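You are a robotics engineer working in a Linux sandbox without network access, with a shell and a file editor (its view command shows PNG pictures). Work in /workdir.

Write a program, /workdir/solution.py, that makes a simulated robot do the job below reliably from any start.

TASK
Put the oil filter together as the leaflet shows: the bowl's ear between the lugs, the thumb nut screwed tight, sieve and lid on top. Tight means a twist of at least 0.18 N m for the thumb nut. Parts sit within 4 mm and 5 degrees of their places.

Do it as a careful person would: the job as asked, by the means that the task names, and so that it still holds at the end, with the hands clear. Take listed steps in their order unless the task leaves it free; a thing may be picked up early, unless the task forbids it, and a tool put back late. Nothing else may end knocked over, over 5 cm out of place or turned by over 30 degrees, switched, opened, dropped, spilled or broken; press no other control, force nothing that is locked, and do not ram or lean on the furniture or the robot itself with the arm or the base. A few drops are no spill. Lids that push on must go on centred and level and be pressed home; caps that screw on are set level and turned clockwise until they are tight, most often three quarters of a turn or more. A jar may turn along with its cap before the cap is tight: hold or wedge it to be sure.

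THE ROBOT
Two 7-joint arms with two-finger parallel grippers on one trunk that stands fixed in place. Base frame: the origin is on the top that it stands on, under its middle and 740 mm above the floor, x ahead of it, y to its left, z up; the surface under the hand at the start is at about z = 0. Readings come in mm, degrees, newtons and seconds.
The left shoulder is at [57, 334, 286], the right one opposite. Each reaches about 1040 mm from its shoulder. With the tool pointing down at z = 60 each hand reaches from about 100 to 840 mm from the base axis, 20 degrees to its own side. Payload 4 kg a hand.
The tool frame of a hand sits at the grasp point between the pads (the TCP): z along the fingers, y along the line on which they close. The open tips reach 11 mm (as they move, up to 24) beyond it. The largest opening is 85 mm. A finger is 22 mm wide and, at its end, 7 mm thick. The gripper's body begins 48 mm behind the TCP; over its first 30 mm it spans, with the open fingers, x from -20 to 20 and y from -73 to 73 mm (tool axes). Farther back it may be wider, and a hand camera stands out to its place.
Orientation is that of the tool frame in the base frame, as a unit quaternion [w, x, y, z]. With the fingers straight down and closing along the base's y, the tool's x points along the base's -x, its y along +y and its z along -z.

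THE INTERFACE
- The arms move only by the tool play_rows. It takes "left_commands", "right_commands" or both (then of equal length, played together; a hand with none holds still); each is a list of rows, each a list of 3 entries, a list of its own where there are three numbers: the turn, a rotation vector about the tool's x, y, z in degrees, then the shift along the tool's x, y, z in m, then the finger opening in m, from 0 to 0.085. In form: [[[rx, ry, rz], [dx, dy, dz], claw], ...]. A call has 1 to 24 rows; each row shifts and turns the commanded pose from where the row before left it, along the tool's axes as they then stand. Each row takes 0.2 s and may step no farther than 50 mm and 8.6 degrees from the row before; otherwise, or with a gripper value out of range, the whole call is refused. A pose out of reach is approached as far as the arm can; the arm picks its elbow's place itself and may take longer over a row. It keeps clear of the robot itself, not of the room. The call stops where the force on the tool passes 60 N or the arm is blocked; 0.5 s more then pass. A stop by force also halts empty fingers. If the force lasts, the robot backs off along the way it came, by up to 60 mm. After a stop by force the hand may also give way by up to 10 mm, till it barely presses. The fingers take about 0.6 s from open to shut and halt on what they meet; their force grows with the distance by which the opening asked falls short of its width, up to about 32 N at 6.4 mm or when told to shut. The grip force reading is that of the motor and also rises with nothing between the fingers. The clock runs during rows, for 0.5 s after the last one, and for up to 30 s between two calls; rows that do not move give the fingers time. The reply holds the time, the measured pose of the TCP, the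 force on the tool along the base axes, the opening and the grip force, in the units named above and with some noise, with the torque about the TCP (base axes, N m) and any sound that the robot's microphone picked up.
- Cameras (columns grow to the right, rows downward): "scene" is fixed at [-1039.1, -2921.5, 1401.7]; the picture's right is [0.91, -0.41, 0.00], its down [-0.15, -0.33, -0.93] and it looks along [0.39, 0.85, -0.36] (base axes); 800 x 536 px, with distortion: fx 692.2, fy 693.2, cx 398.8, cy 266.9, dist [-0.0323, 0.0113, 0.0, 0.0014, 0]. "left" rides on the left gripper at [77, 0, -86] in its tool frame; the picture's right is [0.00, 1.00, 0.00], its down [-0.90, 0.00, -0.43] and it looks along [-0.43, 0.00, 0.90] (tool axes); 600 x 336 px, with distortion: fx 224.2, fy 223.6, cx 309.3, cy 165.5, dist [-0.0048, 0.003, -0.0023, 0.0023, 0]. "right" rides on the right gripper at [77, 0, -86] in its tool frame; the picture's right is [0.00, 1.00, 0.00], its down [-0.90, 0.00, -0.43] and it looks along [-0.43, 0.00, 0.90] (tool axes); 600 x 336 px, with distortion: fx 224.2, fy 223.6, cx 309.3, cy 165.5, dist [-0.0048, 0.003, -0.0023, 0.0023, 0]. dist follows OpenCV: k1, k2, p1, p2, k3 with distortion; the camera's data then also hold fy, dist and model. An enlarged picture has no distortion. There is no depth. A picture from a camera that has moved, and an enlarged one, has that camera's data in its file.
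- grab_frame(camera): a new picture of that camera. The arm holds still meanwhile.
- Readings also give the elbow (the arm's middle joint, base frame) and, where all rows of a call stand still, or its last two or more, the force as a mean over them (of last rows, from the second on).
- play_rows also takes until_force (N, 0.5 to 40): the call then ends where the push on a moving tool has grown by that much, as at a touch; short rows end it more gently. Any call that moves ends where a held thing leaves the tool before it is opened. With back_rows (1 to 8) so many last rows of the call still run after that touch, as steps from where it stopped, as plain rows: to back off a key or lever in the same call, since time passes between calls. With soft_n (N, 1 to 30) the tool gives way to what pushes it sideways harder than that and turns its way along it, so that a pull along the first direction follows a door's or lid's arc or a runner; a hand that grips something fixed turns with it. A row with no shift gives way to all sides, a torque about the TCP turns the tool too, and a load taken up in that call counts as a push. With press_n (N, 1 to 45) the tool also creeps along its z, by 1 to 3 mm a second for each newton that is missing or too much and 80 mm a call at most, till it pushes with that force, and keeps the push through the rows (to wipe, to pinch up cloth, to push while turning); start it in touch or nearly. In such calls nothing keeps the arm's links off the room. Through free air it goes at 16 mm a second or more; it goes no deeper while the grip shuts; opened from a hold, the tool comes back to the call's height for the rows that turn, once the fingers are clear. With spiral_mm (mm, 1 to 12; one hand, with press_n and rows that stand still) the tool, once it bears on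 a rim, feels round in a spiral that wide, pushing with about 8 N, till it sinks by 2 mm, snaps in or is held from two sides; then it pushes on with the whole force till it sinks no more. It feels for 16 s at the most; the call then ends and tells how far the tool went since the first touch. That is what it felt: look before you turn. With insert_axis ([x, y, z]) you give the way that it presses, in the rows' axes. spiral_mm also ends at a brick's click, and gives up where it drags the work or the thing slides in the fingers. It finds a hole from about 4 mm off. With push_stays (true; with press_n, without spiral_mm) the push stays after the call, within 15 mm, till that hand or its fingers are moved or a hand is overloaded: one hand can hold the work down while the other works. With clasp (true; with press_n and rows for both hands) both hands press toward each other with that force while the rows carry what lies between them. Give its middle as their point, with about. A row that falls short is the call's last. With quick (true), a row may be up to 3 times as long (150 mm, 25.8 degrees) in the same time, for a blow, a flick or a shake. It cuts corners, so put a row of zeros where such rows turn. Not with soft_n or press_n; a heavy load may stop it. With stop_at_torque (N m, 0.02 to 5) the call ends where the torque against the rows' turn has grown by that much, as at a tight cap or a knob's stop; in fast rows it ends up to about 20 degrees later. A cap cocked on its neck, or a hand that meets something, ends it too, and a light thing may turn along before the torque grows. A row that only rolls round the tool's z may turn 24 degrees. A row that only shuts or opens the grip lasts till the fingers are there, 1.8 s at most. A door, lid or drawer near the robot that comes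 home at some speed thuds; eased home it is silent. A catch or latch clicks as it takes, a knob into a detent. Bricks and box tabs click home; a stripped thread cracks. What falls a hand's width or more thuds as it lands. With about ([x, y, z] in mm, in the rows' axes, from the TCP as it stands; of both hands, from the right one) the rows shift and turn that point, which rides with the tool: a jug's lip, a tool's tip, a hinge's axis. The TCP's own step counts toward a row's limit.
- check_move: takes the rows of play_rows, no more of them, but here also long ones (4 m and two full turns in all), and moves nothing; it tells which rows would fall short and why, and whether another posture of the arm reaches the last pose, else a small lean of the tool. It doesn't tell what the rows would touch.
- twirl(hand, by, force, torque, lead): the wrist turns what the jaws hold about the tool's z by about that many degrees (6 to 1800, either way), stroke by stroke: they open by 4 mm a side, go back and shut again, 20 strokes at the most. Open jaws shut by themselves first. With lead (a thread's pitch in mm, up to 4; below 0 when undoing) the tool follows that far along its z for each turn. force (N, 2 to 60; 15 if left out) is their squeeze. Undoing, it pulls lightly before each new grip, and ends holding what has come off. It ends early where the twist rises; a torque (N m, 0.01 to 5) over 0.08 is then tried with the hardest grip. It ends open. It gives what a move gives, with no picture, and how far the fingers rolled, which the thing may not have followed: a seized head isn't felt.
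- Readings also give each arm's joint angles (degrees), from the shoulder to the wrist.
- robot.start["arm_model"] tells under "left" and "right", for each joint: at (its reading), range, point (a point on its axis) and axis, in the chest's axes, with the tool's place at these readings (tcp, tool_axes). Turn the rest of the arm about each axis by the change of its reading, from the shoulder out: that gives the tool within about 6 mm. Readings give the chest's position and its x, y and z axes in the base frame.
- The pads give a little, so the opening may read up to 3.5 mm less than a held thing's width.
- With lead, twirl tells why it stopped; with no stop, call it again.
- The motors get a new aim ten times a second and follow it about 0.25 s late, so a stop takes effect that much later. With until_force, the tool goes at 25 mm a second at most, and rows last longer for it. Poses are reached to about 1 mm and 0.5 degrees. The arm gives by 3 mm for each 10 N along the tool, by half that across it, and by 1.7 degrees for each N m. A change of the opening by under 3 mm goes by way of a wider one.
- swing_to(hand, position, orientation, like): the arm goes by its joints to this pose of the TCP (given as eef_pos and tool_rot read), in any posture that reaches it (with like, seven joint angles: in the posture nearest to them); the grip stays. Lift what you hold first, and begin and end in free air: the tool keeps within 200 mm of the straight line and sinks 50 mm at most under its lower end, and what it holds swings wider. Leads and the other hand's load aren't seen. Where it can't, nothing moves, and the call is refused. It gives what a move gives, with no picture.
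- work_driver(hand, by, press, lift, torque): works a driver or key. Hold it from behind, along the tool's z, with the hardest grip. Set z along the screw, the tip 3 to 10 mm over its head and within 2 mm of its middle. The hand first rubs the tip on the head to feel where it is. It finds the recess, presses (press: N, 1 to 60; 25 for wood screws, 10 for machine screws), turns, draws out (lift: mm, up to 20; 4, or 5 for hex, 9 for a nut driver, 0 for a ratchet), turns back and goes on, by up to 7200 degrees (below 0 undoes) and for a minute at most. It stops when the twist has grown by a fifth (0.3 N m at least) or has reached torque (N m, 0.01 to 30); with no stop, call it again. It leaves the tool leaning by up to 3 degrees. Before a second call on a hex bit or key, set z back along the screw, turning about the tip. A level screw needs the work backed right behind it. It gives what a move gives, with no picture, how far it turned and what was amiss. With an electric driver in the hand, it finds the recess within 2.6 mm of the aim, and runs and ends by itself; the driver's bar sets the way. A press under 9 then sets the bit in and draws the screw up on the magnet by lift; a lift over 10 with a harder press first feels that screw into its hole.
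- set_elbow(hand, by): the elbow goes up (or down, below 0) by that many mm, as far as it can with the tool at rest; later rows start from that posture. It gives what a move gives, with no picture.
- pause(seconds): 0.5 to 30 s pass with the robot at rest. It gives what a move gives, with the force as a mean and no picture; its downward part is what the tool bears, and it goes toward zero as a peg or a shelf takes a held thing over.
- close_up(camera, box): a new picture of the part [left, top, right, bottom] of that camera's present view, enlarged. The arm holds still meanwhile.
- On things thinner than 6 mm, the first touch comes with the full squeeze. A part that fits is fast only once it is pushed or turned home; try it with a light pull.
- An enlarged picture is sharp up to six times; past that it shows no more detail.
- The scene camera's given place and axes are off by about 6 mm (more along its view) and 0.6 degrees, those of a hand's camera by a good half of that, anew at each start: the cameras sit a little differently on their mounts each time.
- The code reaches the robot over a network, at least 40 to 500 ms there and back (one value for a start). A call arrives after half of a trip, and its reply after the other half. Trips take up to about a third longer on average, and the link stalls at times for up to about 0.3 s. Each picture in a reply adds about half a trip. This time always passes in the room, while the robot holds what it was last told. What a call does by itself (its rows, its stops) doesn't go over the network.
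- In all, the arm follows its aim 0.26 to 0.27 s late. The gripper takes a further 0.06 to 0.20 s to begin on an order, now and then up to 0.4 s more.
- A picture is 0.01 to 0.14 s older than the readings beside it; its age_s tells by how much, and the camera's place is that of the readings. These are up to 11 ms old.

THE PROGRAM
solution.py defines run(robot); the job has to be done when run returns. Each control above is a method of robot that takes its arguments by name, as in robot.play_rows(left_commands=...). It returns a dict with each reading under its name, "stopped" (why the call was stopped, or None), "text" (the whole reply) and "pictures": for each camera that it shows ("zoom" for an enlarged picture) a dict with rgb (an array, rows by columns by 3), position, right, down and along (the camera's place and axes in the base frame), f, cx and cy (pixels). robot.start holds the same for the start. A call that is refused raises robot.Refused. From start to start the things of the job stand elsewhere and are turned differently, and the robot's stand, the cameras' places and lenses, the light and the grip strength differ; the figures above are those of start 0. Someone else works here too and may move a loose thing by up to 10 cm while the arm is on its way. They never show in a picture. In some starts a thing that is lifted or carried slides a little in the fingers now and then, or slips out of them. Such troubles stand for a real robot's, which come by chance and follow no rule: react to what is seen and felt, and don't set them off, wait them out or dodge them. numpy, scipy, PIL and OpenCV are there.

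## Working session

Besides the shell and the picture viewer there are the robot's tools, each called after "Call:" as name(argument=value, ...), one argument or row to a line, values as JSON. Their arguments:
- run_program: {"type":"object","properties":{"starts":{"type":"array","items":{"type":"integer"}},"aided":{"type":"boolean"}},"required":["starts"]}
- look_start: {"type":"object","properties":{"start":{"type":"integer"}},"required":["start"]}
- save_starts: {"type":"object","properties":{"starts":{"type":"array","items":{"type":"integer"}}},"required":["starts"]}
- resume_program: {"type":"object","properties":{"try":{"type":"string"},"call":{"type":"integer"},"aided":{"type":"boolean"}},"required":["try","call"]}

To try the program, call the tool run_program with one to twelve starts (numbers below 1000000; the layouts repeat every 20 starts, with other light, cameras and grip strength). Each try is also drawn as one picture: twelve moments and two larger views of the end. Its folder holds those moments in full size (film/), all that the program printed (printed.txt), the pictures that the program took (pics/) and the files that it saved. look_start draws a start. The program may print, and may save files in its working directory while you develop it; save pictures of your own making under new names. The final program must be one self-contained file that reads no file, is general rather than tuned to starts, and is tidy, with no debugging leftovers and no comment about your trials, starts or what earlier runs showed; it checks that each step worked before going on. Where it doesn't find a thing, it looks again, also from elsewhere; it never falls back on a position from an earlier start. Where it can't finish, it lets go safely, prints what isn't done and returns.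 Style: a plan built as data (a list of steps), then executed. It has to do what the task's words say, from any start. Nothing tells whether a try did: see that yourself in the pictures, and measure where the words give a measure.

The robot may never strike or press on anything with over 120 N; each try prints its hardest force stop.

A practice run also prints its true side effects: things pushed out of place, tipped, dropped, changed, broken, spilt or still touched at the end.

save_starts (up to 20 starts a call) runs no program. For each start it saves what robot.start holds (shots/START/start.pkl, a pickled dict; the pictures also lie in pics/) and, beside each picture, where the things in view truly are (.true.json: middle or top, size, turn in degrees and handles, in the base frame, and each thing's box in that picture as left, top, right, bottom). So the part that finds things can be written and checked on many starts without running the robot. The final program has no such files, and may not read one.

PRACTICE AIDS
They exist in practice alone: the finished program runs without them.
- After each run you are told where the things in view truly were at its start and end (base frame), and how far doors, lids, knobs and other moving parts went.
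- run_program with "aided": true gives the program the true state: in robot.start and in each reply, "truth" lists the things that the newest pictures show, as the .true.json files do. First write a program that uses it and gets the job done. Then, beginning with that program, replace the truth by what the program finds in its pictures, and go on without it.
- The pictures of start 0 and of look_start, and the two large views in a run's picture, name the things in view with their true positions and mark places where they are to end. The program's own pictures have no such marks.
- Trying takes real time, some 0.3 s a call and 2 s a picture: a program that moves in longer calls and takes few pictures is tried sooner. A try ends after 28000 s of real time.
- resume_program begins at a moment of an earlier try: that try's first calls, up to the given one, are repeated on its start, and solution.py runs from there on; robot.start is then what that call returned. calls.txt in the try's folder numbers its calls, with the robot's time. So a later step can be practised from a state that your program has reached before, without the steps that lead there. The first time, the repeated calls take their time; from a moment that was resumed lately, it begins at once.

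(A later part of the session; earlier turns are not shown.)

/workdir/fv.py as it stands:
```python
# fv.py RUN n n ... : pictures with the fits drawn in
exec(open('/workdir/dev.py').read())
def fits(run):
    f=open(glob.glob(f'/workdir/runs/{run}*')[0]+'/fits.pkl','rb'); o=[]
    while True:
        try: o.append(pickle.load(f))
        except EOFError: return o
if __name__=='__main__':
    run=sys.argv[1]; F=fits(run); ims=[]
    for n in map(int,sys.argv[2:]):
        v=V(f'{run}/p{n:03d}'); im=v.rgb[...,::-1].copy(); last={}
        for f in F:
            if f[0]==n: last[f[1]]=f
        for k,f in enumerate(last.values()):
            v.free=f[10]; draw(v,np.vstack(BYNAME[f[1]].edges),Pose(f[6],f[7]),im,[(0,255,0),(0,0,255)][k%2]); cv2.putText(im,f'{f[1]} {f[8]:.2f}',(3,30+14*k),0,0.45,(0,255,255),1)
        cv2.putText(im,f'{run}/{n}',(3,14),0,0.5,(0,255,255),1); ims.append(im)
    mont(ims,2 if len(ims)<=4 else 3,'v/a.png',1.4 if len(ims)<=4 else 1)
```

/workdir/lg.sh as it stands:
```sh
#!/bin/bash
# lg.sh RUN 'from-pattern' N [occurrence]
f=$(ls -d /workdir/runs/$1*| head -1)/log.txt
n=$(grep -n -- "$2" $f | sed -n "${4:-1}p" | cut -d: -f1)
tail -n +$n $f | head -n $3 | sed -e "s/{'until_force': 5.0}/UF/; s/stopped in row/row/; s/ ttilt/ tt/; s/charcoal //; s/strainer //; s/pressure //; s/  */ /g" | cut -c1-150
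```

Call:
run_program(
  starts=[148,152,153,154,155,156,157,158,159,160,161,162],
  aided=true,
)

```text
start 148: the program ran to its end; ended at 803 s after 266 calls; force stops 0; side effects: oilpot bowl was dropped, not set down; picture: runs/027_start148/film.png
truly, at the start (base frame, mm): oil pot middle [227.0, 238.0, 56.0], turned -4.0 degrees; strainer bowl middle [173.0, 462.0, 49.0], turned 172.0 degrees; felt disc middle [103.0, 60.0, 12.0], turned -132.0 degrees; charcoal cartridge middle [301.0, -89.0, 19.0], turned -52.0 degrees; pressure plate middle [312.0, -233.0, 7.0], turned -34.0 degrees; crumb sieve middle [342.0, 515.0, 21.0], turned -87.0 degrees; oil pot lid middle [245.0, 24.0, 27.0], turned -90.0 degrees; thumb nut middle [406.0, -92.0, 17.0], turned -104.0 degrees; oil filter leaflet middle [530.0, 234.0, 133.0], turned -90.0 degrees; beige prep board middle [265.0, -31.0, 7.0], turned -90.0 degrees; grey prep board middle [254.0, 512.0, 4.0], turned -87.0 degrees
truly, at the end (base frame, mm): oil pot middle [227.0, 237.0, 56.0], turned -4.0 degrees; strainer bowl middle [230.0, 237.0, 85.0], turned -4.0 degrees; felt disc middle [103.0, 60.0, 12.0], turned -132.0 degrees; charcoal cartridge middle [301.0, -89.0, 19.0], turned -52.0 degrees; pressure plate middle [312.0, -233.0, 7.0], turned -34.0 degrees; crumb sieve middle [342.0, 515.0, 21.0], turned -87.0 degrees; oil pot lid middle [245.0, 24.0, 27.0], turned -90.0 degrees; thumb nut middle [406.0, -92.0, 17.0], turned -104.0 degrees; oil filter leaflet middle [538.0, 233.0, 133.0], turned -92.0 degrees; grey prep board middle [254.0, 511.0, 4.0], turned -87.0 degrees; beige prep board middle [265.0, -31.0, 7.0], turned -90.0 degrees
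[172] DROP strainer bowl row 21/24 at [341. 351. 136.] off pile 170 call 73
[172] set the bowl in the pot, its ear between the lugs: dropped on purpose
[284] DROP strainer bowl row 9/22 at [320. 267. 134.] off pile 109 call 112
[284] set the bowl in the pot, its ear between the lugs: dropped on purpose
[393] set the bowl in the pot, its ear between the lugs: the strainer bowl has left the fingers
[737] set the bowl in the pot, its ear between the lugs: the strainer bowl won't stand upright
[803] RECOVERED strainer bowl

start 152: the program ran to its end; ended at 327 s after 125 calls; force stops 0; side effects: none; picture: runs/027_start152/film.png
truly, at the start (base frame, mm): oil pot middle [312.0, 162.0, 56.0], turned -15.0 degrees; strainer bowl middle [296.0, 433.0, 49.0], turned 32.0 degrees; felt disc middle [360.0, -264.0, 11.0], turned -170.0 degrees; charcoal cartridge middle [109.0, -63.0, 11.0], turned -153.0 degrees; pressure plate middle [506.0, -310.0, 7.0], turned -147.0 degrees; crumb sieve middle [450.0, 426.0, 21.0], turned -90.0 degrees; oil pot lid middle [331.0, -75.0, 27.0], turned 36.0 degrees; thumb nut middle [515.0, -196.0, 17.0], turned -14.0 degrees; oil filter leaflet middle [630.0, 134.0, 133.0], turned -90.0 degrees; beige prep board middle [365.0, -131.0, 7.0], turned -90.0 degrees
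truly, at the end (base frame, mm): oil pot middle [312.0, 162.0, 56.0], turned -15.0 degrees; strainer bowl middle [315.0, 161.0, 85.0], turned -15.0 degrees; felt disc middle [360.0, -264.0, 11.0], turned -170.0 degrees; charcoal cartridge middle [109.0, -63.0, 11.0], turned -153.0 degrees; pressure plate middle [506.0, -310.0, 7.0], turned -147.0 degrees; crumb sieve middle [450.0, 426.0, 21.0], turned -90.0 degrees; oil pot lid middle [331.0, -75.0, 27.0], turned 36.0 degrees; thumb nut middle [515.0, -196.0, 17.0], turned -14.0 degrees; grey prep board middle [362.0, 426.0, 4.0], turned -90.0 degrees; oil filter leaflet middle [630.0, 134.0, 133.0], turned -90.0 degrees; beige prep board middle [365.0, -131.0, 7.0], turned -90.0 degrees
[218] DROP strainer bowl row 6/13 at [328. 322. 134.] off pile 160 call 76
[218] set the bowl in the pot, its ear between the lugs: dropped on purpose
[260] DROP strainer bowl row 4/9 at [285. 303. 136.] off pile 141 call 95
[260] set the bowl in the pot, its ear between the lugs: dropped on purpose
[326] RECOVERED strainer bowl

start 153: the program ran to its end; ended at 415 s after 140 calls; force stops 0; side effects: none; picture: runs/027_start153/film.png
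truly, at the start (base frame, mm): oil pot middle [365.0, 184.0, 56.0], turned -90.0 degrees; strainer bowl middle [247.0, 439.0, 49.0], turned -163.0 degrees; felt disc middle [416.0, -275.0, 4.0], turned -163.0 degrees; charcoal cartridge middle [462.0, -103.0, 19.0], turned 178.0 degrees; pressure plate middle [499.0, -252.0, 7.0], turned 177.0 degrees; crumb sieve middle [436.0, 452.0, 21.0], turned -96.0 degrees; oil pot lid middle [345.0, -26.0, 27.0], turned -90.0 degrees; thumb nut middle [497.0, -161.0, 17.0], turned -90.0 degrees; oil filter leaflet middle [630.0, 184.0, 133.0], turned -90.0 degrees; beige prep board middle [365.0, -81.0, 7.0], turned -90.0 degrees
truly, at the end (base frame, mm): oil pot middle [365.0, 184.0, 56.0], turned -90.0 degrees; strainer bowl middle [470.0, 127.0, 42.0], turned -146.0 degrees; felt disc middle [416.0, -275.0, 4.0], turned -163.0 degrees; charcoal cartridge middle [462.0, -103.0, 19.0], turned 178.0 degrees; pressure plate middle [499.0, -252.0, 7.0], turned 177.0 degrees; crumb sieve middle [436.0, 452.0, 21.0], turned -96.0 degrees; oil pot lid middle [345.0, -26.0, 27.0], turned -90.0 degrees; thumb nut middle [497.0, -161.0, 17.0], turned -90.0 degrees; grey prep board middle [348.0, 461.0, 4.0], turned -96.0 degrees
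[192] DROP strainer bowl row 15/19 at [496. 142. 132.] off pile 141 call 77
[192] set the bowl in the pot, its ear between the lugs: dropped on purpose
[218] set the bowl in the pot, its ear between the lugs: no hand can get at the strainer bowl as it lies
[267] set the bowl in the pot, its ear between the lugs: no hand can get at the strainer bowl as it lies
[308] set the bowl in the pot, its ear between the lugs: no hand can get at the strainer bowl as it lies
[387] set the bowl in the pot, its ear between the lugs: no hand can get at the strainer bowl as it lies
[415] Not done: set the bowl in the pot, its ear between the lugs; set the sieve on the bowl; put the lid on; take the hands clear

start 154: the program ran to its end; ended at 274 s after 127 calls; force stops 0; side effects: none; picture: runs/027_start154/film.png
truly, at the start (base frame, mm): oil pot middle [316.0, 182.0, 56.0], turned -150.0 degrees; strainer bowl middle [285.0, 457.0, 49.0], turned 36.0 degrees; felt disc middle [312.0, -168.0, 12.0], turned 120.0 degrees; pressure plate middle [535.0, -187.0, 12.0], turned 165.0 degrees; crumb sieve middle [440.0, 462.0, 21.0], turned -86.0 degrees; oil pot lid middle [345.0, -26.0, 27.0], turned -90.0 degrees; thumb nut middle [480.0, -94.0, 17.0], turned 111.0 degrees; oil filter leaflet middle [635.0, 243.0, 133.0], turned -90.0 degrees; beige prep board middle [365.0, -81.0, 7.0], turned -90.0 degrees; grey prep board middle [352.0, 455.0, 4.0], turned -86.0 degrees
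truly, at the end (base frame, mm): oil pot middle [316.0, 182.0, 56.0], turned -150.0 degrees; strainer bowl middle [315.0, 180.0, 85.0], turned -151.0 degrees; felt disc middle [312.0, -168.0, 12.0], turned 120.0 degrees; charcoal cartridge middle [123.0, -36.0, 11.0], turned 163.0 degrees; pressure plate middle [535.0, -187.0, 12.0], turned 165.0 degrees; crumb sieve middle [440.0, 462.0, 21.0], turned -86.0 degrees; oil pot lid middle [345.0, -26.0, 27.0], turned -90.0 degrees; thumb nut middle [480.0, -94.0, 17.0], turned 111.0 degrees; oil filter leaflet middle [636.0, 243.0, 133.0], turned -89.0 degrees; grey prep board middle [352.0, 455.0, 4.0], turned -86.0 degrees; beige prep board middle [365.0, -81.0, 7.0], turned -90.0 degrees
[176] DROP strainer bowl row 7/24 at [328. 354. 126.] off pile 166 call 73
[176] set the bowl in the pot, its ear between the lugs: dropped on purpose
[213] DROP strainer bowl row 21/24 at [450. 119. 133.] off pile 142 call 92
[213] set the bowl in the pot, its ear between the lugs: dropped on purpose
[274] RECOVERED strainer bowl

start 155: the program ran to its end; ended at 338 s after 147 calls; force stops 0; side effects: oilpot bowl was dropped, not set down; picture: runs/027_start155/film.png
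truly, at the start (base frame, mm): oil pot middle [339.0, 228.0, 56.0], turned 23.0 degrees; strainer bowl middle [289.0, 515.0, 49.0], turned 30.0 degrees; felt disc middle [187.0, -221.0, 4.0], turned 124.0 degrees; charcoal cartridge middle [213.0, 41.0, 19.0], turned 19.0 degrees; pressure plate middle [367.0, -241.0, 7.0], turned 85.0 degrees; crumb sieve middle [444.0, 502.0, 21.0], turned -92.0 degrees; oil pot lid middle [345.0, 24.0, 27.0], turned -90.0 degrees; thumb nut middle [497.0, -111.0, 17.0], turned -90.0 degrees; oil filter leaflet middle [630.0, 234.0, 133.0], turned -90.0 degrees; beige prep board middle [365.0, -31.0, 7.0], turned -90.0 degrees; grey prep board middle [356.0, 506.0, 4.0], turned -92.0 degrees
truly, at the end (base frame, mm): oil pot middle [339.0, 228.0, 56.0], turned 23.0 degrees; strainer bowl middle [342.0, 228.0, 85.0], turned 23.0 degrees; felt disc middle [187.0, -221.0, 4.0], turned 124.0 degrees; charcoal cartridge middle [213.0, 41.0, 19.0], turned 19.0 degrees; pressure plate middle [367.0, -241.0, 7.0], turned 85.0 degrees; crumb sieve middle [444.0, 502.0, 21.0], turned -92.0 degrees; oil pot lid middle [345.0, 23.0, 27.0], turned -90.0 degrees; thumb nut middle [497.0, -111.0, 17.0], turned -90.0 degrees; beige prep board middle [365.0, -31.0, 7.0], turned -90.0 degrees; oil filter leaflet middle [630.0, 234.0, 133.0], turned -90.0 degrees; grey prep board middle [356.0, 506.0, 4.0], turned -92.0 degrees
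[185] DROP strainer bowl row 4/19 at [330. 347. 124.] off pile 125 call 76
[185] set the bowl in the pot, its ear between the lugs: dropped on purpose
[225] DROP strainer bowl row 15/18 at [350.  83. 133.] off pile 141 call 95
[225] set the bowl in the pot, its ear between the lugs: dropped on purpose
[338] RECOVERED strainer bowl

start 156: the program ran to its end; ended at 370 s after 169 calls; force stops 0; side effects: none; picture: runs/027_start156/film.png
truly, at the start (base frame, mm): oil pot middle [373.0, 241.0, 56.0], turned -175.0 degrees; strainer bowl middle [275.0, 517.0, 49.0], turned 22.0 degrees; felt disc middle [377.0, -176.0, 9.0], turned -106.0 degrees; charcoal cartridge middle [168.0, 216.0, 11.0], turned -2.0 degrees; pressure plate middle [113.0, 2.0, 7.0], turned -165.0 degrees; crumb sieve middle [426.0, 483.0, 21.0], turned -100.0 degrees; oil pot lid middle [345.0, 24.0, 27.0], turned -90.0 degrees; thumb nut middle [497.0, -111.0, 17.0], turned -90.0 degrees; oil filter leaflet middle [630.0, 234.0, 133.0], turned -90.0 degrees; beige prep board middle [365.0, -31.0, 7.0], turned -90.0 degrees; grey prep board middle [340.0, 498.0, 4.0], turned -100.0 degrees
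truly, at the end (base frame, mm): oil pot middle [373.0, 241.0, 56.0], turned -175.0 degrees; strainer bowl middle [371.0, 241.0, 85.0], turned -174.0 degrees; felt disc middle [377.0, -176.0, 9.0], turned -106.0 degrees; charcoal cartridge middle [168.0, 216.0, 11.0], turned -2.0 degrees; pressure plate middle [113.0, 2.0, 7.0], turned -165.0 degrees; crumb sieve middle [426.0, 483.0, 21.0], turned -100.0 degrees; oil pot lid middle [345.0, 24.0, 27.0], turned -90.0 degrees; thumb nut middle [497.0, -111.0, 17.0], turned -90.0 degrees; oil filter leaflet middle [630.0, 234.0, 133.0], turned -90.0 degrees; grey prep board middle [340.0, 498.0, 4.0], turned -100.0 degrees; beige prep board middle [365.0, -31.0, 7.0], turned -90.0 degrees
[182] DROP strainer bowl row 11/24 at [378. 360. 128.] off pile 118 call 71
[182] set the bowl in the pot, its ear between the lugs: dropped on purpose
[246] DROP strainer bowl row 4/22 at [385. 355. 125.] off pile 112 call 103
[246] set the bowl in the pot, its ear between the lugs: dropped on purpose
[300] set the bowl in the pot, its ear between the lugs: can't see the oil pot past the strainer bowl
[369] RECOVERED strainer bowl

start 157: the program ran to its end; ended at 269 s after 122 calls; force stops 0; side effects: oilpot bowl was dropped, not set down; picture: runs/027_start157/film.png
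truly, at the start (base frame, mm): oil pot middle [364.0, 254.0, 56.0], turned -160.0 degrees; strainer bowl middle [274.0, 500.0, 49.0], turned 36.0 degrees; felt disc middle [214.0, -207.0, 4.0], turned 107.0 degrees; charcoal cartridge middle [459.0, 83.0, 19.0], turned 43.0 degrees; pressure plate middle [597.0, -96.0, 7.0], turned -157.0 degrees; crumb sieve middle [429.0, 505.0, 21.0], turned -86.0 degrees; oil pot lid middle [333.0, 11.0, 27.0], turned -91.0 degrees; thumb nut middle [479.0, -47.0, 17.0], turned -144.0 degrees; oil filter leaflet middle [630.0, 234.0, 133.0], turned -90.0 degrees; beige prep board middle [352.0, -44.0, 7.0], turned -91.0 degrees; grey prep board middle [341.0, 498.0, 4.0], turned -86.0 degrees
truly, at the end (base frame, mm): oil pot middle [364.0, 254.0, 56.0], turned -160.0 degrees; strainer bowl middle [361.0, 253.0, 85.0], turned -159.0 degrees; felt disc middle [214.0, -207.0, 4.0], turned 107.0 degrees; charcoal cartridge middle [459.0, 83.0, 19.0], turned 43.0 degrees; pressure plate middle [597.0, -96.0, 7.0], turned -157.0 degrees; crumb sieve middle [429.0, 504.0, 21.0], turned -86.0 degrees; oil pot lid middle [333.0, 11.0, 27.0], turned -91.0 degrees; thumb nut middle [479.0, -47.0, 17.0], turned -144.0 degrees; oil filter leaflet middle [630.0, 234.0, 133.0], turned -90.0 degrees; grey prep board middle [341.0, 498.0, 4.0], turned -86.0 degrees
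[175] DROP strainer bowl row 6/24 at [315. 427. 125.] off pile 179 call 72
[175] set the bowl in the pot, its ear between the lugs: dropped on purpose
[212] DROP strainer bowl row 6/24 at [352. 394. 127.] off pile 137 call 91
[212] set the bowl in the pot, its ear between the lugs: dropped on purpose
[269] RECOVERED strainer bowl

start 158: the program ran to its end; ended at 583 s after 161 calls; force stops 0; side effects: none; picture: runs/027_start158/film.png
truly, at the start (base frame, mm): oil pot middle [353.0, 133.0, 56.0], turned -172.0 degrees; strainer bowl middle [277.0, 373.0, 49.0], turned -6.0 degrees; felt disc middle [116.0, -110.0, 4.0], turned 78.0 degrees; charcoal cartridge middle [201.0, -194.0, 18.0], turned -155.0 degrees; pressure plate middle [566.0, -183.0, 7.0], turned -20.0 degrees; crumb sieve middle [443.0, 381.0, 21.0], turned -92.0 degrees; oil pot lid middle [334.0, -62.0, 27.0], turned -169.0 degrees; thumb nut middle [497.0, -211.0, 17.0], turned -90.0 degrees; beige prep board middle [365.0, -131.0, 7.0], turned -90.0 degrees; oil filter leaflet middle [630.0, 134.0, 133.0], turned -90.0 degrees; grey prep board middle [355.0, 384.0, 4.0], turned -92.0 degrees
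truly, at the end (base frame, mm): oil pot middle [351.0, 127.0, 56.0], turned -171.0 degrees; strainer bowl middle [388.0, 263.0, 47.0], turned -19.0 degrees; felt disc middle [116.0, -110.0, 4.0], turned 78.0 degrees; charcoal cartridge middle [201.0, -194.0, 18.0], turned -155.0 degrees; pressure plate middle [566.0, -183.0, 7.0], turned -20.0 degrees; crumb sieve middle [443.0, 381.0, 21.0], turned -92.0 degrees; oil pot lid middle [334.0, -62.0, 27.0], turned -169.0 degrees; thumb nut middle [497.0, -211.0, 17.0], turned -90.0 degrees
[176] DROP strainer bowl row 6/24 at [325. 277. 128.] off pile 149 call 67
[176] set the bowl in the pot, its ear between the lugs: dropped on purpose
[299] set the bowl in the pot, its ear between the lugs: no hand can get at the strainer bowl as it lies
[348] set the bowl in the pot, its ear between the lugs: no hand can get at the strainer bowl as it lies
[398] set the bowl in the pot, its ear between the lugs: no hand can get at the strainer bowl as it lies
[573] set the bowl in the pot, its ear between the lugs: the right hand was held up: it met something and went back
[583] Not done: set the bowl in the pot, its ear between the lugs; set the sieve on the bowl; put the lid on; take the hands clear

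start 159: the program ran to its end; ended at 446 s after 155 calls; force stops 0; side effects: none; picture: runs/027_start159/film.png
truly, at the start (base frame, mm): oil pot middle [164.0, 141.0, 56.0], turned 164.0 degrees; strainer bowl middle [294.0, 378.0, 49.0], turned 30.0 degrees; felt disc middle [74.0, -204.0, 4.0], turned 6.0 degrees; charcoal cartridge middle [431.0, -269.0, 17.0], turned -126.0 degrees; pressure plate middle [457.0, -27.0, 15.0], turned -70.0 degrees; crumb sieve middle [448.0, 365.0, 21.0], turned -92.0 degrees; oil pot lid middle [345.0, -76.0, 27.0], turned -90.0 degrees; thumb nut middle [497.0, -211.0, 17.0], turned -90.0 degrees; oil filter leaflet middle [630.0, 134.0, 133.0], turned -90.0 degrees; beige prep board middle [365.0, -131.0, 7.0], turned -90.0 degrees; grey prep board middle [361.0, 368.0, 4.0], turned -92.0 degrees
truly, at the end (base frame, mm): oil pot middle [164.0, 141.0, 56.0], turned 164.0 degrees; strainer bowl middle [161.0, 141.0, 85.0], turned 164.0 degrees; felt disc middle [74.0, -204.0, 4.0], turned 6.0 degrees; charcoal cartridge middle [431.0, -269.0, 17.0], turned -126.0 degrees; pressure plate middle [457.0, -27.0, 15.0], turned -70.0 degrees; crumb sieve middle [448.0, 365.0, 21.0], turned -92.0 degrees; oil pot lid middle [345.0, -76.0, 27.0], turned -90.0 degrees; thumb nut middle [497.0, -211.0, 17.0], turned -90.0 degrees; grey prep board middle [361.0, 368.0, 4.0], turned -92.0 degrees
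[209] DROP strainer bowl row 3/24 at [333. 310.  90.] off pile 234 call 75
[209] set the bowl in the pot, its ear between the lugs: dropped on purpose
[253] DROP strainer bowl row 10/24 at [302. 219. 130.] off pile 151 call 94
[253] set the bowl in the pot, its ear between the lugs: dropped on purpose
[405] set the bowl in the pot, its ear between the lugs: the strainer bowl has left the fingers
[445] RECOVERED strainer bowl

start 160: the program ran to its end; ended at 318 s after 150 calls; force stops 0; side effects: none; picture: runs/027_start160/film.png
truly, at the start (base frame, mm): oil pot middle [373.0, 264.0, 56.0], turned 169.0 degrees; strainer bowl middle [288.0, 480.0, 49.0], turned 31.0 degrees; felt disc middle [244.0, -224.0, 4.0], turned -48.0 degrees; charcoal cartridge middle [154.0, 59.0, 11.0], turned -141.0 degrees; pressure plate middle [467.0, 36.0, 15.0], turned 74.0 degrees; crumb sieve middle [442.0, 470.0, 21.0], turned -91.0 degrees; oil pot lid middle [345.0, 24.0, 27.0], turned -90.0 degrees; thumb nut middle [508.0, -118.0, 17.0], turned -70.0 degrees; beige prep board middle [365.0, -31.0, 7.0], turned -90.0 degrees; oil filter leaflet middle [630.0, 234.0, 133.0], turned -90.0 degrees; grey prep board middle [354.0, 472.0, 4.0], turned -91.0 degrees
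truly, at the end (base frame, mm): oil pot middle [373.0, 264.0, 56.0], turned 169.0 degrees; strainer bowl middle [372.0, 266.0, 85.0], turned 169.0 degrees; felt disc middle [244.0, -224.0, 4.0], turned -48.0 degrees; charcoal cartridge middle [154.0, 59.0, 11.0], turned -141.0 degrees; pressure plate middle [467.0, 36.0, 15.0], turned 74.0 degrees; crumb sieve middle [442.0, 470.0, 21.0], turned -91.0 degrees; oil pot lid middle [345.0, 24.0, 27.0], turned -90.0 degrees; thumb nut middle [508.0, -118.0, 17.0], turned -70.0 degrees; oil filter leaflet middle [630.0, 234.0, 133.0], turned -90.0 degrees; grey prep board middle [354.0, 472.0, 4.0], turned -91.0 degrees; beige prep board middle [365.0, -31.0, 7.0], turned -90.0 degrees
[171] DROP strainer bowl row 3/24 at [309. 437. 124.] off pile 191 call 74
[171] set the bowl in the pot, its ear between the lugs: dropped on purpose
[195] set the bowl in the pot, its ear between the lugs: the fingers met something beside the strainer bowl
[232] DROP strainer bowl row 14/24 at [441. 342. 128.] off pile 97 call 105
[232] set the bowl in the pot, its ear between the lugs: dropped on purpose
[317] RECOVERED strainer bowl

start 161: the program ran to its end; ended at 462 s after 157 calls; force stops 0; side effects: none; picture: runs/027_start161/film.png
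truly, at the start (base frame, mm): oil pot middle [374.0, 230.0, 56.0], turned 2.0 degrees; strainer bowl middle [279.0, 484.0, 49.0], turned 42.0 degrees; felt disc middle [188.0, -111.0, 9.0], turned -123.0 degrees; charcoal cartridge middle [434.0, -233.0, 11.0], turned -123.0 degrees; pressure plate middle [312.0, -219.0, 7.0], turned 85.0 degrees; crumb sieve middle [432.0, 504.0, 21.0], turned -80.0 degrees; oil pot lid middle [345.0, 24.0, 27.0], turned -90.0 degrees; thumb nut middle [514.0, -34.0, 17.0], turned -116.0 degrees; oil filter leaflet middle [630.0, 234.0, 133.0], turned -90.0 degrees; beige prep board middle [365.0, -31.0, 7.0], turned -90.0 degrees; grey prep board middle [345.0, 489.0, 4.0], turned -80.0 degrees
truly, at the end (base frame, mm): oil pot middle [374.0, 229.0, 56.0], turned 3.0 degrees; strainer bowl middle [377.0, 229.0, 85.0], turned 3.0 degrees; felt disc middle [188.0, -111.0, 9.0], turned -123.0 degrees; charcoal cartridge middle [434.0, -233.0, 11.0], turned -123.0 degrees; pressure plate middle [312.0, -219.0, 7.0], turned 85.0 degrees; crumb sieve middle [432.0, 504.0, 21.0], turned -80.0 degrees; oil pot lid middle [345.0, 24.0, 27.0], turned -90.0 degrees; thumb nut middle [514.0, -34.0, 17.0], turned -116.0 degrees; oil filter leaflet middle [630.0, 234.0, 133.0], turned -90.0 degrees; beige prep board middle [365.0, -31.0, 7.0], turned -90.0 degrees; grey prep board middle [345.0, 489.0, 4.0], turned -80.0 degrees
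[221] DROP strainer bowl row 3/10 at [320. 398. 126.] off pile 174 call 77
[221] set the bowl in the pot, its ear between the lugs: dropped on purpose
[266] DROP strainer bowl row 8/9 at [319. 366. 135.] off pile 143 call 96
[266] set the bowl in the pot, its ear between the lugs: dropped on purpose
[461] RECOVERED strainer bowl

start 162: the program ran to its end; ended at 635 s after 221 calls; force stops 0; side effects: none; picture: runs/027_start162/film.png
truly, at the start (base frame, mm): oil pot middle [252.0, 265.0, 56.0], turned -169.0 degrees; strainer bowl middle [272.0, 524.0, 49.0], turned 26.0 degrees; felt disc middle [193.0, 8.0, 10.0], turned 47.0 degrees; charcoal cartridge middle [256.0, -150.0, 19.0], turned 116.0 degrees; pressure plate middle [602.0, -122.0, 7.0], turned -154.0 degrees; crumb sieve middle [425.0, 501.0, 21.0], turned -96.0 degrees; oil pot lid middle [345.0, 24.0, 27.0], turned -90.0 degrees; thumb nut middle [501.0, -22.0, 17.0], turned 152.0 degrees; oil filter leaflet middle [630.0, 234.0, 133.0], turned -90.0 degrees; beige prep board middle [365.0, -31.0, 7.0], turned -90.0 degrees; grey prep board middle [338.0, 510.0, 4.0], turned -96.0 degrees
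truly, at the end (base frame, mm): oil pot middle [252.0, 264.0, 56.0], turned -169.0 degrees; strainer bowl middle [250.0, 263.0, 85.0], turned -170.0 degrees; felt disc middle [193.0, 8.0, 10.0], turned 47.0 degrees; charcoal cartridge middle [256.0, -150.0, 19.0], turned 116.0 degrees; pressure plate middle [602.0, -122.0, 7.0], turned -154.0 degrees; crumb sieve middle [425.0, 501.0, 21.0], turned -96.0 degrees; oil pot lid middle [345.0, 24.0, 27.0], turned -90.0 degrees; thumb nut middle [501.0, -22.0, 17.0], turned 152.0 degrees; grey prep board middle [338.0, 510.0, 4.0], turned -96.0 degrees; oil filter leaflet middle [630.0, 234.0, 133.0], turned -90.0 degrees
[170] DROP strainer bowl row 4/24 at [282. 493.  89.] off pile 227 call 73
[170] set the bowl in the pot, its ear between the lugs: dropped on purpose
[212] DROP strainer bowl row 23/24 at [337. 413. 132.] off pile 164 call 93
[212] set the bowl in the pot, its ear between the lugs: dropped on purpose
[323] set the bowl in the pot, its ear between the lugs: no hand can get at the strainer bowl as it lies
[469] set the bowl in the pot, its ear between the lugs: the fingers met something beside the strainer bowl
[634] RECOVERED strainer bowl
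```

```bash
cd /workdir; for s in 148 152 154 155 156 157 159 160 161 162; do echo "== $s: $(grep -c '^line_up' runs/027_start$s/log.txt) line_ups; $(grep -- '-> insert\|-> sits' runs/027_start$s/log.txt | tr -d '\n' | tr -s ' ')"; done; f=runs/027_start152/log.txt; n=$(grep -n '^pick' $f | tail -1 | cut -d: -f1); tail -n +$n $f | grep -v "miss \|close_up" | sed -e "s/{'until_force': 5.0}/UF/; s/  */ /g; s/strainer //" | cut -c1-140; for s in 148 153 158 161 162; do echo "== $s"; grep "anyfit\|^>>>" runs/027_start$s/log.txt | cut -c1-150 | sed 's/set the bowl in the pot, its ear between the lugs//; s/strainer bowl//'; done
```

```text
== 148: 1 line_ups;  -> insert True -> sits True
== 152: 1 line_ups;  -> insert True -> sits True
== 154: 1 line_ups;  -> insert True -> sits True
== 155: 1 line_ups;  -> insert True -> sits True
== 156: 1 line_ups;  -> insert True -> sits True
== 157: 1 line_ups;  -> insert True -> sits True
== 159: 1 line_ups;  -> sits True
== 160: 1 line_ups;  -> insert True -> sits True
== 161: 1 line_ups;  -> insert True -> sits True
== 162: 1 line_ups;  -> insert True -> sits True
pick bowl
hover bowl
study bowl
 #102 l play 6 t=274.2 [316.4 393.2 262.8] roll -85 lean 14.9 w 84.7 F [0.4 0.5 0.3] T [ 0. -0.02 -0.01] J [-14 -2 17 119 -15 67 109] dE 7 
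 fit bowl [331.58 346.25 7.69] tilt 0.2 spin -15.24 sup 0.83 seen 1.00 err [ 0.9 -1. -0.3] ttilt 0 tyaw 3.0
 fit bowl [331.33 346.31 7.67] tilt 0.0 spin -15.24 sup 0.82 seen 1.00 err [ 0.8 -1. -0.3] ttilt 0 tyaw 3.0
 spin bowl 2.35
plan_grasp bowl 
 -> left [331.33 346.31 69.87] roll -3 lean 0 0.1s
 #104 l play 14 t=280.3 [331.3 345.3 159.7] roll -4 lean 0.2 w 84.7 F [ 0.7 -0.3 -0.3] T [ 0.02 0. -0.02] J [ 2 8 6 130 -2 42 6] dE 1 
 fit bowl [331.33 346.7 7.5 ] tilt 0.2 spin 2.35 sup 0.87 seen 1.00 err [ 0.6 -0.6 -0.5] ttilt 0 tyaw 3.0
 fit bowl [331.03 346.7 7.34] tilt 0.0 spin 2.35 sup 0.86 seen 1.00 err [ 0.5 -0.6 -0.7] ttilt 0 tyaw 3.0
 #106 l play 1 t=284.4 [331.7 345.4 160.4] roll -4 lean 0.2 w 20.4 F [ 0.4 -0.4 1. ] T [ 0.01 -0.01 -0.01] J [ 2 8 6 129 -1 43 6] dE 5 
 #107 l play 2 t=285.9 [330.9 348. 123.6] roll -4 lean 0.3 w 20.4 F [ 1.2 -1.4 -0.4] T [0.06 0.03 0.01] J [ 1 13 6 133 -2 33 7] dE 4 
 #108 l play 24 UF t=291.7 [331.2 346.5 76.4] roll -3 lean 0.1 w 20.4 F [-0.3 0.1 1.2] T [0.02 0.01 0. ] J [ 0 21 5 137 -4 22 8] dE 3 
 #109 l play 4 UF t=293.6 [331.6 346.5 69.3] roll -3 lean 0.1 w 20.4 F [-0.2 0.3 0. ] T [-0.02 0. -0.02] J [ 0 23 4 137 -5 20 9] dE 4 
 #110 l play 1 t=295.1 [331.7 346.5 69.4] roll -3 lean 0.2 w 8.2 F [ 0.1 -0.5 0.5] T [-0.02 -0.03 0. ] J [ 0 23 4 137 -5 20 9] dE 2 
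 #111 l play 3 t=296.6 [331.2 346.6 90.2] roll -3 lean 0.0 w 8.2 F [-0.3 -0.1 -1.9] T [ 0.01 -0.01 0.03] J [ 0 19 5 136 -4 25 8] dE 2 
 fit bowl [330.43 346.3 27.63] tilt 0.3 spin 2.38 sup 0.87 seen 0.48 err [ 0.7 -1.1 -0.4] ttilt 0 tyaw 3.0
 spin bowl 2.85
place bowl
sight_base bowl 
 #113 l play 7 t=301.2 [301.1 306.1 195.8] roll -13 lean 0.6 w 8.2 F [-1.1 -0.2 -2.2] T [-0.01 0.03 -0.02] J [ 6 0 1 129 0 51 13] dE 5 
 fit bowl [301.16 306.85 134.16] tilt 0.2 spin -15.45 sup 0.84 seen 0.48 err [ 0.3 -0.8 -0.8] ttilt 1 tyaw -16.0
 spin bowl -15.57
 fit oil pot [302.24 163.51 -0.72] tilt 0.5 spin -15.48 sup 0.59 seen 0.73 err [ 1.6 -1.4 -0.7] ttilt 0 tyaw -15.0
 fit oil pot [301.48 164.11 -0.13] tilt 0.0 spin -15.48 sup 0.53 seen 0.73 err [ 1.3 -1. -0.1] ttilt 0 tyaw -15.0
 spin oil pot None
line_up bowl 
 #116 l play 9 t=308.7 [302.6 162.7 143.8] roll 17 lean 0.1 w 8.2 F [ 0.1 0.3 -1.6] T [ 0.04 0.02 -0.04] J [ 25 13 -11 127 4 40 -20] dE 19 
 #117 l play 5 UF t=310.7 [302. 164.2 122.5] roll 16 lean 0.1 w 8.2 F [ 0.4 0.2 -2. ] T [0.02 0.03 0.03] J [ 26 16 -10 129 5 35 -21] dE 23 
 fit bowl [301.11 164.41 60.56] tilt 0.3 spin -15.46 sup 0.78 seen 0.48 err [ 0. -0.9 -0.4] ttilt 0 tyaw -15.0
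 spin bowl -15.44
 #119 l play 1 t=314.2 [302.6 163.9 122.7] roll 16 lean 0.5 w 8.2 F [-0.5 -0.3 -1. ] T [ 0.01 0.01 -0.01] J [ 25 16 -10 129 5 36 -21] dE 25 
insert bowl 
 #120 l play 14 UF t=318.0 [302.7 163.7 105.5] roll 16 lean 0.1 w 8.2 F [ 0.6 -0.3 -1.5] T [-0.02 0. 0.02] J [ 26 19 -10 130 6 31 -22] dE 23
 -> insert True
 #121 l play 1 t=320.0 [302.6 163.8 105. ] roll 16 lean 0.1 w 16.5 F [0.3 0.6 0. ] T [-0.01 0.02 0. ] J [ 26 19 -10 130 6 31 -22] dE 23 
 #122 l play 3 t=321.6 [302.8 164.6 150.5] roll 16 lean 0.2 w 16.5 F [ 0.8 -0.1 0. ] T [ 0.02 -0.01 0.03] J [ 24 12 -11 127 3 41 -20] dE 17 
sits bowl
study bowl
 #123 l play 1 t=323.5 [302.7 164.4 150. ] roll 16 lean 0.1 w 85.1 F [-0.8 0.8 0.6] T [-0.01 0. -0.04] J [ 24 12 -11 127 3 41 -20] dE 17 
 #124 l play 8 t=326.1 [254.6 179.7 298.2] roll 18 lean 15.1 w 85.1 F [0.7 0. 0.3] T [0.01 0. 0.03] J [ 24 -18 -14 124 1 60 -19] dE 44 
 fit bowl [302.87 163.14 43.84] tilt 0.4 spin -15.48 sup 0.87 seen 1.00 err [ 0.8 -1.1 -0.2] ttilt 0 tyaw -15.0
 fit bowl [302.64 163.51 43.8 ] tilt 0.0 spin -15.48 sup 0.87 seen 1.00 err [ 0.7 -1. -0.2] ttilt 0 tyaw -15.0
 spin bowl -15.30
 -> sits True
>>> RECOVERED bowl
== 148
>>> DROP  row 21/24 at [341. 351. 136.] off pile 170 call 73
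>>> : dropped on purpose
      anyfit  3 [386.8 355.9  50.4] tilt 54 true ([390.0, 369.0, 49.0], 54) 89s
>>> DROP  row 9/22 at [320. 267. 134.] off pile 109 call 112
>>> : dropped on purpose
      anyfit  3 None true ([388.0, 297.0, 42.0], 57) 53s
      anyfit  3 [376.5 303.6  47.8] tilt 57 true ([388.0, 297.0, 42.0], 57) 41s
>>> : the  has left the fingers
      anyfit  3 None true ([385.0, 295.0, 42.0], 57) 34s
      anyfit  3 [366.4 295.9  47.2] tilt 52 true ([385.0, 295.0, 42.0], 57) 27s
      anyfit  3 [206.7 484.8  56.8] tilt 57 true ([204.0, 495.0, 50.0], 57) 39s
      anyfit  3 [175.2 498.7  57.8] tilt 58 true ([165.0, 501.0, 50.0], 57) 30s
      anyfit  3 [196.  502.2  57.3] tilt 57 true ([188.0, 510.0, 50.0], 57) 29s
>>> : the  won't stand upright
>>> RECOVERED 
== 153
>>> DROP  row 15/19 at [496. 142. 132.] off pile 141 call 77
>>> : dropped on purpose
      anyfit  3 [355.7  98.3  52.5] tilt 80 true ([470.0, 127.0, 42.0], 57) 51s
>>> : no hand can get at the  as it lies
      anyfit  2 [348.6 100.1  41.4] tilt 76 true ([470.0, 127.0, 42.0], 57) 38s
>>> : no hand can get at the  as it lies
      anyfit  3 [366.2  91.2  37.8] tilt 88 true ([470.0, 127.0, 42.0], 57) 80s
>>> : no hand can get at the  as it lies
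      anyfit  2 [405.6  93.5  35.2] tilt 83 true ([470.0, 127.0, 42.0], 57) 24s
>>> : no hand can get at the  as it lies
>>> Not done: ; set the sieve on the bowl; put the lid on; take the hands clear
== 158
>>> DROP  row 6/24 at [325. 277. 128.] off pile 149 call 67
>>> : dropped on purpose
      anyfit  3 None true ([388.0, 263.0, 47.0], 66) 63s
      anyfit  3 None true ([388.0, 263.0, 47.0], 66) 79s
      anyfit  3 [381.2 267.   49.3] tilt 64 true ([388.0, 263.0, 47.0], 66) 73s
>>> : no hand can get at the  as it lies
      anyfit  3 [368.7 264.2  40.2] tilt 68 true ([388.0, 263.0, 47.0], 66) 32s
>>> : no hand can get at the  as it lies
      anyfit  3 [400.1 235.9  69.4] tilt 85 true ([388.0, 263.0, 47.0], 66) 28s
>>> : no hand can get at the  as it lies
      anyfit  3 None true ([388.0, 263.0, 47.0], 66) 51s
      anyfit  3 [378.2 265.4  55.1] tilt 66 true ([388.0, 263.0, 47.0], 66) 24s
>>> : the right hand was held up: it met something and went back
>>> Not done: ; set the sieve on the bowl; put the lid on; take the hands clear
== 161
>>> DROP  row 3/10 at [320. 398. 126.] off pile 174 call 77
>>> : dropped on purpose
>>> DROP  row 8/9 at [319. 366. 135.] off pile 143 call 96
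>>> : dropped on purpose
      anyfit  3 [253.8 310.6  49.3] tilt 58 true ([264.0, 307.0, 58.0], 57) 78s
>>> RECOVERED 
== 162
>>> DROP  row 4/24 at [282. 493.  89.] off pile 227 call 73
>>> : dropped on purpose
>>> DROP  row 23/24 at [337. 413. 132.] off pile 164 call 93
>>> : dropped on purpose
      anyfit  3 None true ([333.0, 386.0, 48.0], 57) 81s
      anyfit  3 None true ([333.0, 386.0, 48.0], 57) 90s
      anyfit  3 [406.  359.5  28.1] tilt 80 true ([333.0, 386.0, 48.0], 57) 32s
>>> : no hand can get at the  as it lies
      anyfit  3 [340.5 368.4  52.4] tilt 51 true ([333.0, 386.0, 48.0], 57) 29s
      anyfit  3 [329.7 363.   57.2] tilt 42 true ([335.0, 387.0, 46.0], 58) 29s
>>> : the fingers met something beside the 
      anyfit  3 [343.3 372.7  42.5] tilt 54 true ([335.0, 387.0, 46.0], 58) 29s
>>> RECOVERED 
```

```bash
cd /workdir && ./lg.sh 027_start148 '^set_upright' 22 3 | grep -v "miss \|close_up" | cut -c1-135;  echo ...; ./lg.sh 027_start148 '^set_upright' 22 4 | grep -v "miss \|close_up" | cut -c1-135; echo; n=$(grep -n "can't see" runs/027_start156/log.txt | cut -d: -f1); sed -n "$((n-16)),${n}p" runs/027_start156/log.txt | grep -v "miss " | sed 's/  */ /g' | cut -c1-130; echo;  n=$(grep -n "has left" runs/027_start159/log.txt | cut -d: -f1); sed -n "$((n-9)),${n}p" runs/027_start159/log.txt | grep -v "miss " | sed 's/  */ /g' | cut -c1-170
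```

```text
set_upright bowl
 #160 l play 1 t=485.0 [328.1 288.3 222.8] roll 46 lean 0.2 w 32.4 F [ 0.1 0.1 -0.2] T [-0.01 -0.02 0.02] J [ 7 2 -2 122 0 56 -46] dE 9
 #161 l play 24 t=490.6 [366.1 237.9 139.6] roll -75 lean 22.3 w 32.4 F [-0.3 -0.5 0.2] T [ 0. -0.04 0.03] J [ 20 26 -20 116 32 58 32] 
 #162 l play 1 t=491.4 [364.7 238.1 107.7] roll -75 lean 22.4 w 32.4 F [ 0.5 -1. 0.3] T [ 0. -0.02 -0.01] J [ 21 30 -18 119 34 53 28] d
 #163 l play 24 UF t=496.8 [367. 277.2 77.9] roll -82 lean 21.8 w 32.4 F [-0.6 0.1 -0.9] T [ 0.02 -0.03 -0.03] J [ 17 32 -15 124 40 44 
 #164 l play 7 UF t=498.7 [368.3 287.1 69.2] roll -84 lean 21.8 w 32.4 F [ 1. -0.4 -0.6] T [-0.01 0.01 0.02] J [ 17 32 -14 125 42 42 27
 #165 l play 1 t=499.9 [368.4 287.1 69.2] roll -84 lean 21.9 w 8.1 F [0.4 0. 0.1] T [ 0.01 -0.08 -0.03] J [ 17 32 -14 125 42 42 27] dE 
 #166 l play 3 t=501.1 [367.5 287.7 90. ] roll -84 lean 21.9 w 8.1 F [-0.2 -0.3 -1.2] T [-0.03 0.05 -0.03] J [ 15 29 -16 124 39 46 30] 
let_go
set_down
 #167 l play 24 t=506.8 [297.1 458.8 173.9] roll -12 lean 6.7 w 8.1 F [-0.6 0.1 -1.1] T [ 0. -0.06 -0.04] J [-22 11 8 123 -2 53 15] dE 
 #168 l play 7 t=508.8 [205.3 481.6 96.9] roll 0 lean 9.9 w 8.1 F [-1. -0.2 -1.7] T [ 0. -0.02 -0.02] J [-33 18 17 137 -8 36 10] dE 25 
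 #169 l play 8 UF t=510.7 [206.1 484.1 82.1] roll -0 lean 9.9 w 8.1 F [ 1.1 0.2 -1.1] T [ 0.03 0.02 -0.01] J [-34 21 16 138 -10 32 12] 
 #170 l play 1 t=511.9 [205.9 483.9 82. ] roll -0 lean 9.9 w 16.6 F [ 1.2 -0.7 -0.5] T [0.04 0. 0. ] J [-34 21 16 138 -10 32 12] dE 26 
 #171 l play 7 t=513.9 [204.6 484.4 179.6] roll -1 lean 9.8 w 16.6 F [-0.4 -0.3 -0.1] T [-0.03 0.03 0. ] J [-30 5 19 129 -2 56 4] dE 6 
 #172 l play 1 t=515.3 [204.7 484.4 179.4] roll -1 lean 9.9 w 85.5 F [-0.2 0.2 -0.2] T [-0.01 0. -0.01] J [-30 5 19 129 -2 56 4] dE 7 
 #173 l play 21 t=520.2 [146.9 484.1 305.7] roll -90 lean 15.0 w 85.5 F [-0.5 -0.1 0.8] T [-0.02 -0.01 -0.01] J [-42 -19 29 122 -6 78 1
...
set_upright bowl
 #182 l play 1 t=565.5 [192.6 467.8 222.8] roll 47 lean 0.3 w 32.7 F [-0.6 -0.4 0.4] T [ 0. -0.03 0.03] J [-44 -10 2 132 0 58 -47] dE 7
 #183 l play 17 t=569.6 [253.9 526.8 111.6] roll -3 lean 27.7 w 32.7 F [ 0. -0.2 -0.3] T [0. 0.02 0.01] J [-46 33 -2 110 2 64 0] dE 13 
 #184 l play 24 UF t=575.0 [221.5 500.4 85.6] roll -4 lean 27.4 w 32.7 F [ 0.4 -0.5 0.8] T [-0.02 -0.01 0.01] J [-47 33 -2 119 3 55 0] 
 #185 l play 7 UF t=577.0 [213.6 493.5 77.8] roll -4 lean 27.4 w 32.7 F [0.3 0.7 0.8] T [-0.02 0.02 0. ] J [-47 34 -2 121 3 53 0] dE 10
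 #186 l play 1 t=578.2 [213.4 493.2 77.8] roll -5 lean 27.3 w 7.9 F [ 0.6 -0.5 -0.2] T [0. 0. 0.02] J [-47 33 -2 121 3 52 1] dE 12 
 #187 l play 3 t=579.5 [212. 492.3 97.7] roll -5 lean 27.2 w 7.9 F [ 0.9 -0.2 -1.7] T [ 0.03 -0.02 0. ] J [-47 30 -2 121 3 56 0] dE 13 
let_go
set_down
 #188 l play 18 t=583.8 [173.8 498.2 94.4] roll 50 lean 20.1 w 7.9 F [ 0.3 0.2 -1.8] T [0.02 0.03 0. ] J [-65 22 10 135 -21 43 -13] dE 
 #189 l play 8 UF t=585.8 [174.5 499.2 80.4] roll 50 lean 20.0 w 7.9 F [ 0. -0.2 0.4] T [ 0.02 -0.01 -0.03] J [-66 25 10 136 -23 40 -11
 #190 l play 1 t=587.0 [174.5 499.2 80.3] roll 50 lean 20.0 w 16.4 F [0.3 0.5 0. ] T [-0.02 0. 0.03] J [-66 25 10 136 -23 40 -11] dE 15
 #191 l play 8 t=589.2 [174.5 501.1 195.7] roll 50 lean 19.9 w 16.4 F [ 0.2 -0.3 -0.5] T [ 0.02 -0.04 0. ] J [-61 8 14 126 -13 64 -24] 
 #192 l play 1 t=590.7 [174.5 501.1 195.4] roll 50 lean 20.0 w 85.2 F [ 0.9 -0.7 0.5] T [-0.02 0.01 -0.01] J [-61 8 14 126 -14 64 -24] 
 #193 l play 24 t=596.1 [217.9 482.8 306.2] roll -79 lean 15.1 w 85.2 F [-0.1 0.1 0.5] T [-0.02 0. -0.01] J [-58 -12 6 119 -14 75 103] 
 #194 l play 4 t=597.5 [146.3 483.9 311.4] roll -90 lean 15.2 w 85.2 F [0. 0.1 0. ] T [ 0. 0.02 -0.03] J [-62 -16 17 121 -10 80 109] dE

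 #130 l play 3 t=294.9 [488.7 335.6 197.8] roll -65 lean 10.5 w 8.2 F [ 0.1 -0.5 -1.7] T [0. 0.02 0.05] J [-10 29 -24 94 21 68 43]
 #131 l close_up
 fit strainer bowl [486.73 339.92 133.92] tilt 0.1 spin -174.40 sup 0.75 seen 0.41 err [ 0.3 0.2 -0.1] ttilt 1 tyaw -173.0
 spin strainer bowl None
 #132 l close_up
 fit oil pot [385.92 244.27 1.33] tilt 0.8 spin -174.60 sup 0.51 seen 0.70 err [0.7 1.6 1.3] ttilt 0 tyaw -175.0
 #133 l grab_frame
 #134 l play 3 t=299.5 [487.8 339.6 197.5] roll -65 lean 10.0 w 8.2 F [-1.2 -0.5 -1.5] T [-0.04 -0.03 0.01] J [-11 28 -24 94 20 68
 #135 l close_up
 fit strainer bowl [485.74 343.25 133.37] tilt 0.3 spin -174.46 sup 0.73 seen 0.41 err [ 0.4 1. -0.6] ttilt 0 tyaw -174.0
 spin strainer bowl None
 #136 l close_up
 fit oil pot [386.52 244.24 1.46] tilt 0.9 spin -174.60 sup 0.49 seen 0.71 err [1. 1.5 1.5] ttilt 0 tyaw -175.0
 #137 l grab_frame
>>> set the bowl in the pot, its ear between the lugs: can't see the oil pot past the strainer bowl

 spin strainer bowl 166.58
 #139 r close_up
 fit oil pot [175.36 138.12 -0.57] tilt 0.5 spin 164.19 sup 0.74 seen 0.69 err [-0.8 0.4 -0.6] ttilt 0 tyaw 164.0
 fit oil pot [174.64 137.34 0.11] tilt 0.0 spin 164.19 sup 0.74 seen 0.69 err [-1.1 -0.3 0.1] ttilt 0 tyaw 164.0
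 spin oil pot None
line_up strainer bowl 
 #140 r set_ 0 {'hand': 'right', 'by': 300} t=401.8 [168.2 -6.3 196.7] roll 85 lean 9.8 w 7.6 F [-0.1 -0.2 -1.5] T [-0.04 0. -0.01] J [ 30 17 -41 115 2 52 87] dE 73 
 text ['right hand out of reach, approached as far as the arm can: row 1']
 #141 r play 11 t=405.0 [176.9 138.2 150.1] roll 78 lean 11.6 w 0.0 F [ 0.4 0.2 -0.7] T [0.02 0. 0.01] J [ 48 36 -33 94 10 52 74] dE 97 
>>> set the bowl in the pot, its ear between the lugs: the strainer bowl has left the fingers
```

```bash
cd /workdir && python3 fv.py 027_start156 131 132 >/dev/null; cp v/a.png v/b.png; grep -h "fit oil pot \[" runs/025_*/log.txt | grep -v "tilt 0.0" | sed 's/.*sup //' | awk '{print $1}' | sort | uniq -c | tr '\n' ' '; echo;  grep -h "fit oil pot \[" runs/027_*/log.txt | grep -v "tilt 0.0" | sed 's/.*sup //' | awk '{print $1"/"$3}' | sort | tr '\n' ' '
```

```text
      1 0.60       2 0.62       2 0.63       1 0.65       1 0.66       3 0.67       5 0.69       5 0.70       2 0.71       5 0.72       1 0.73       1 0.75       2 0.76       1 0.78       2 0.79       1 0.81       1 0.82       1 0.83 
0.48/0.71 0.49/0.71 0.51/0.70 0.53/0.56 0.53/0.65 0.53/0.65 0.54/0.55 0.54/0.57 0.55/0.65 0.55/0.70 0.56/0.56 0.58/0.75 0.59/0.73 0.60/0.67 0.62/1.00 0.66/0.60 0.66/0.65 0.68/0.63 0.68/0.69 0.68/0.78 0.69/1.00 0.71/1.00 0.71/1.00 0.72/1.00 0.72/1.00 0.73/1.00 0.73/1.00 0.73/1.00 0.73/1.00 0.74/0.69 0.74/1.00 0.75/1.00 0.75/1.00 0.77/1.00 0.78/0.80 0.79/1.00 0.79/1.00 0.81/0.60 0.81/1.00 0.82/1.00 0.84/0.97 0.86/1.00 0.90/1.00 
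```

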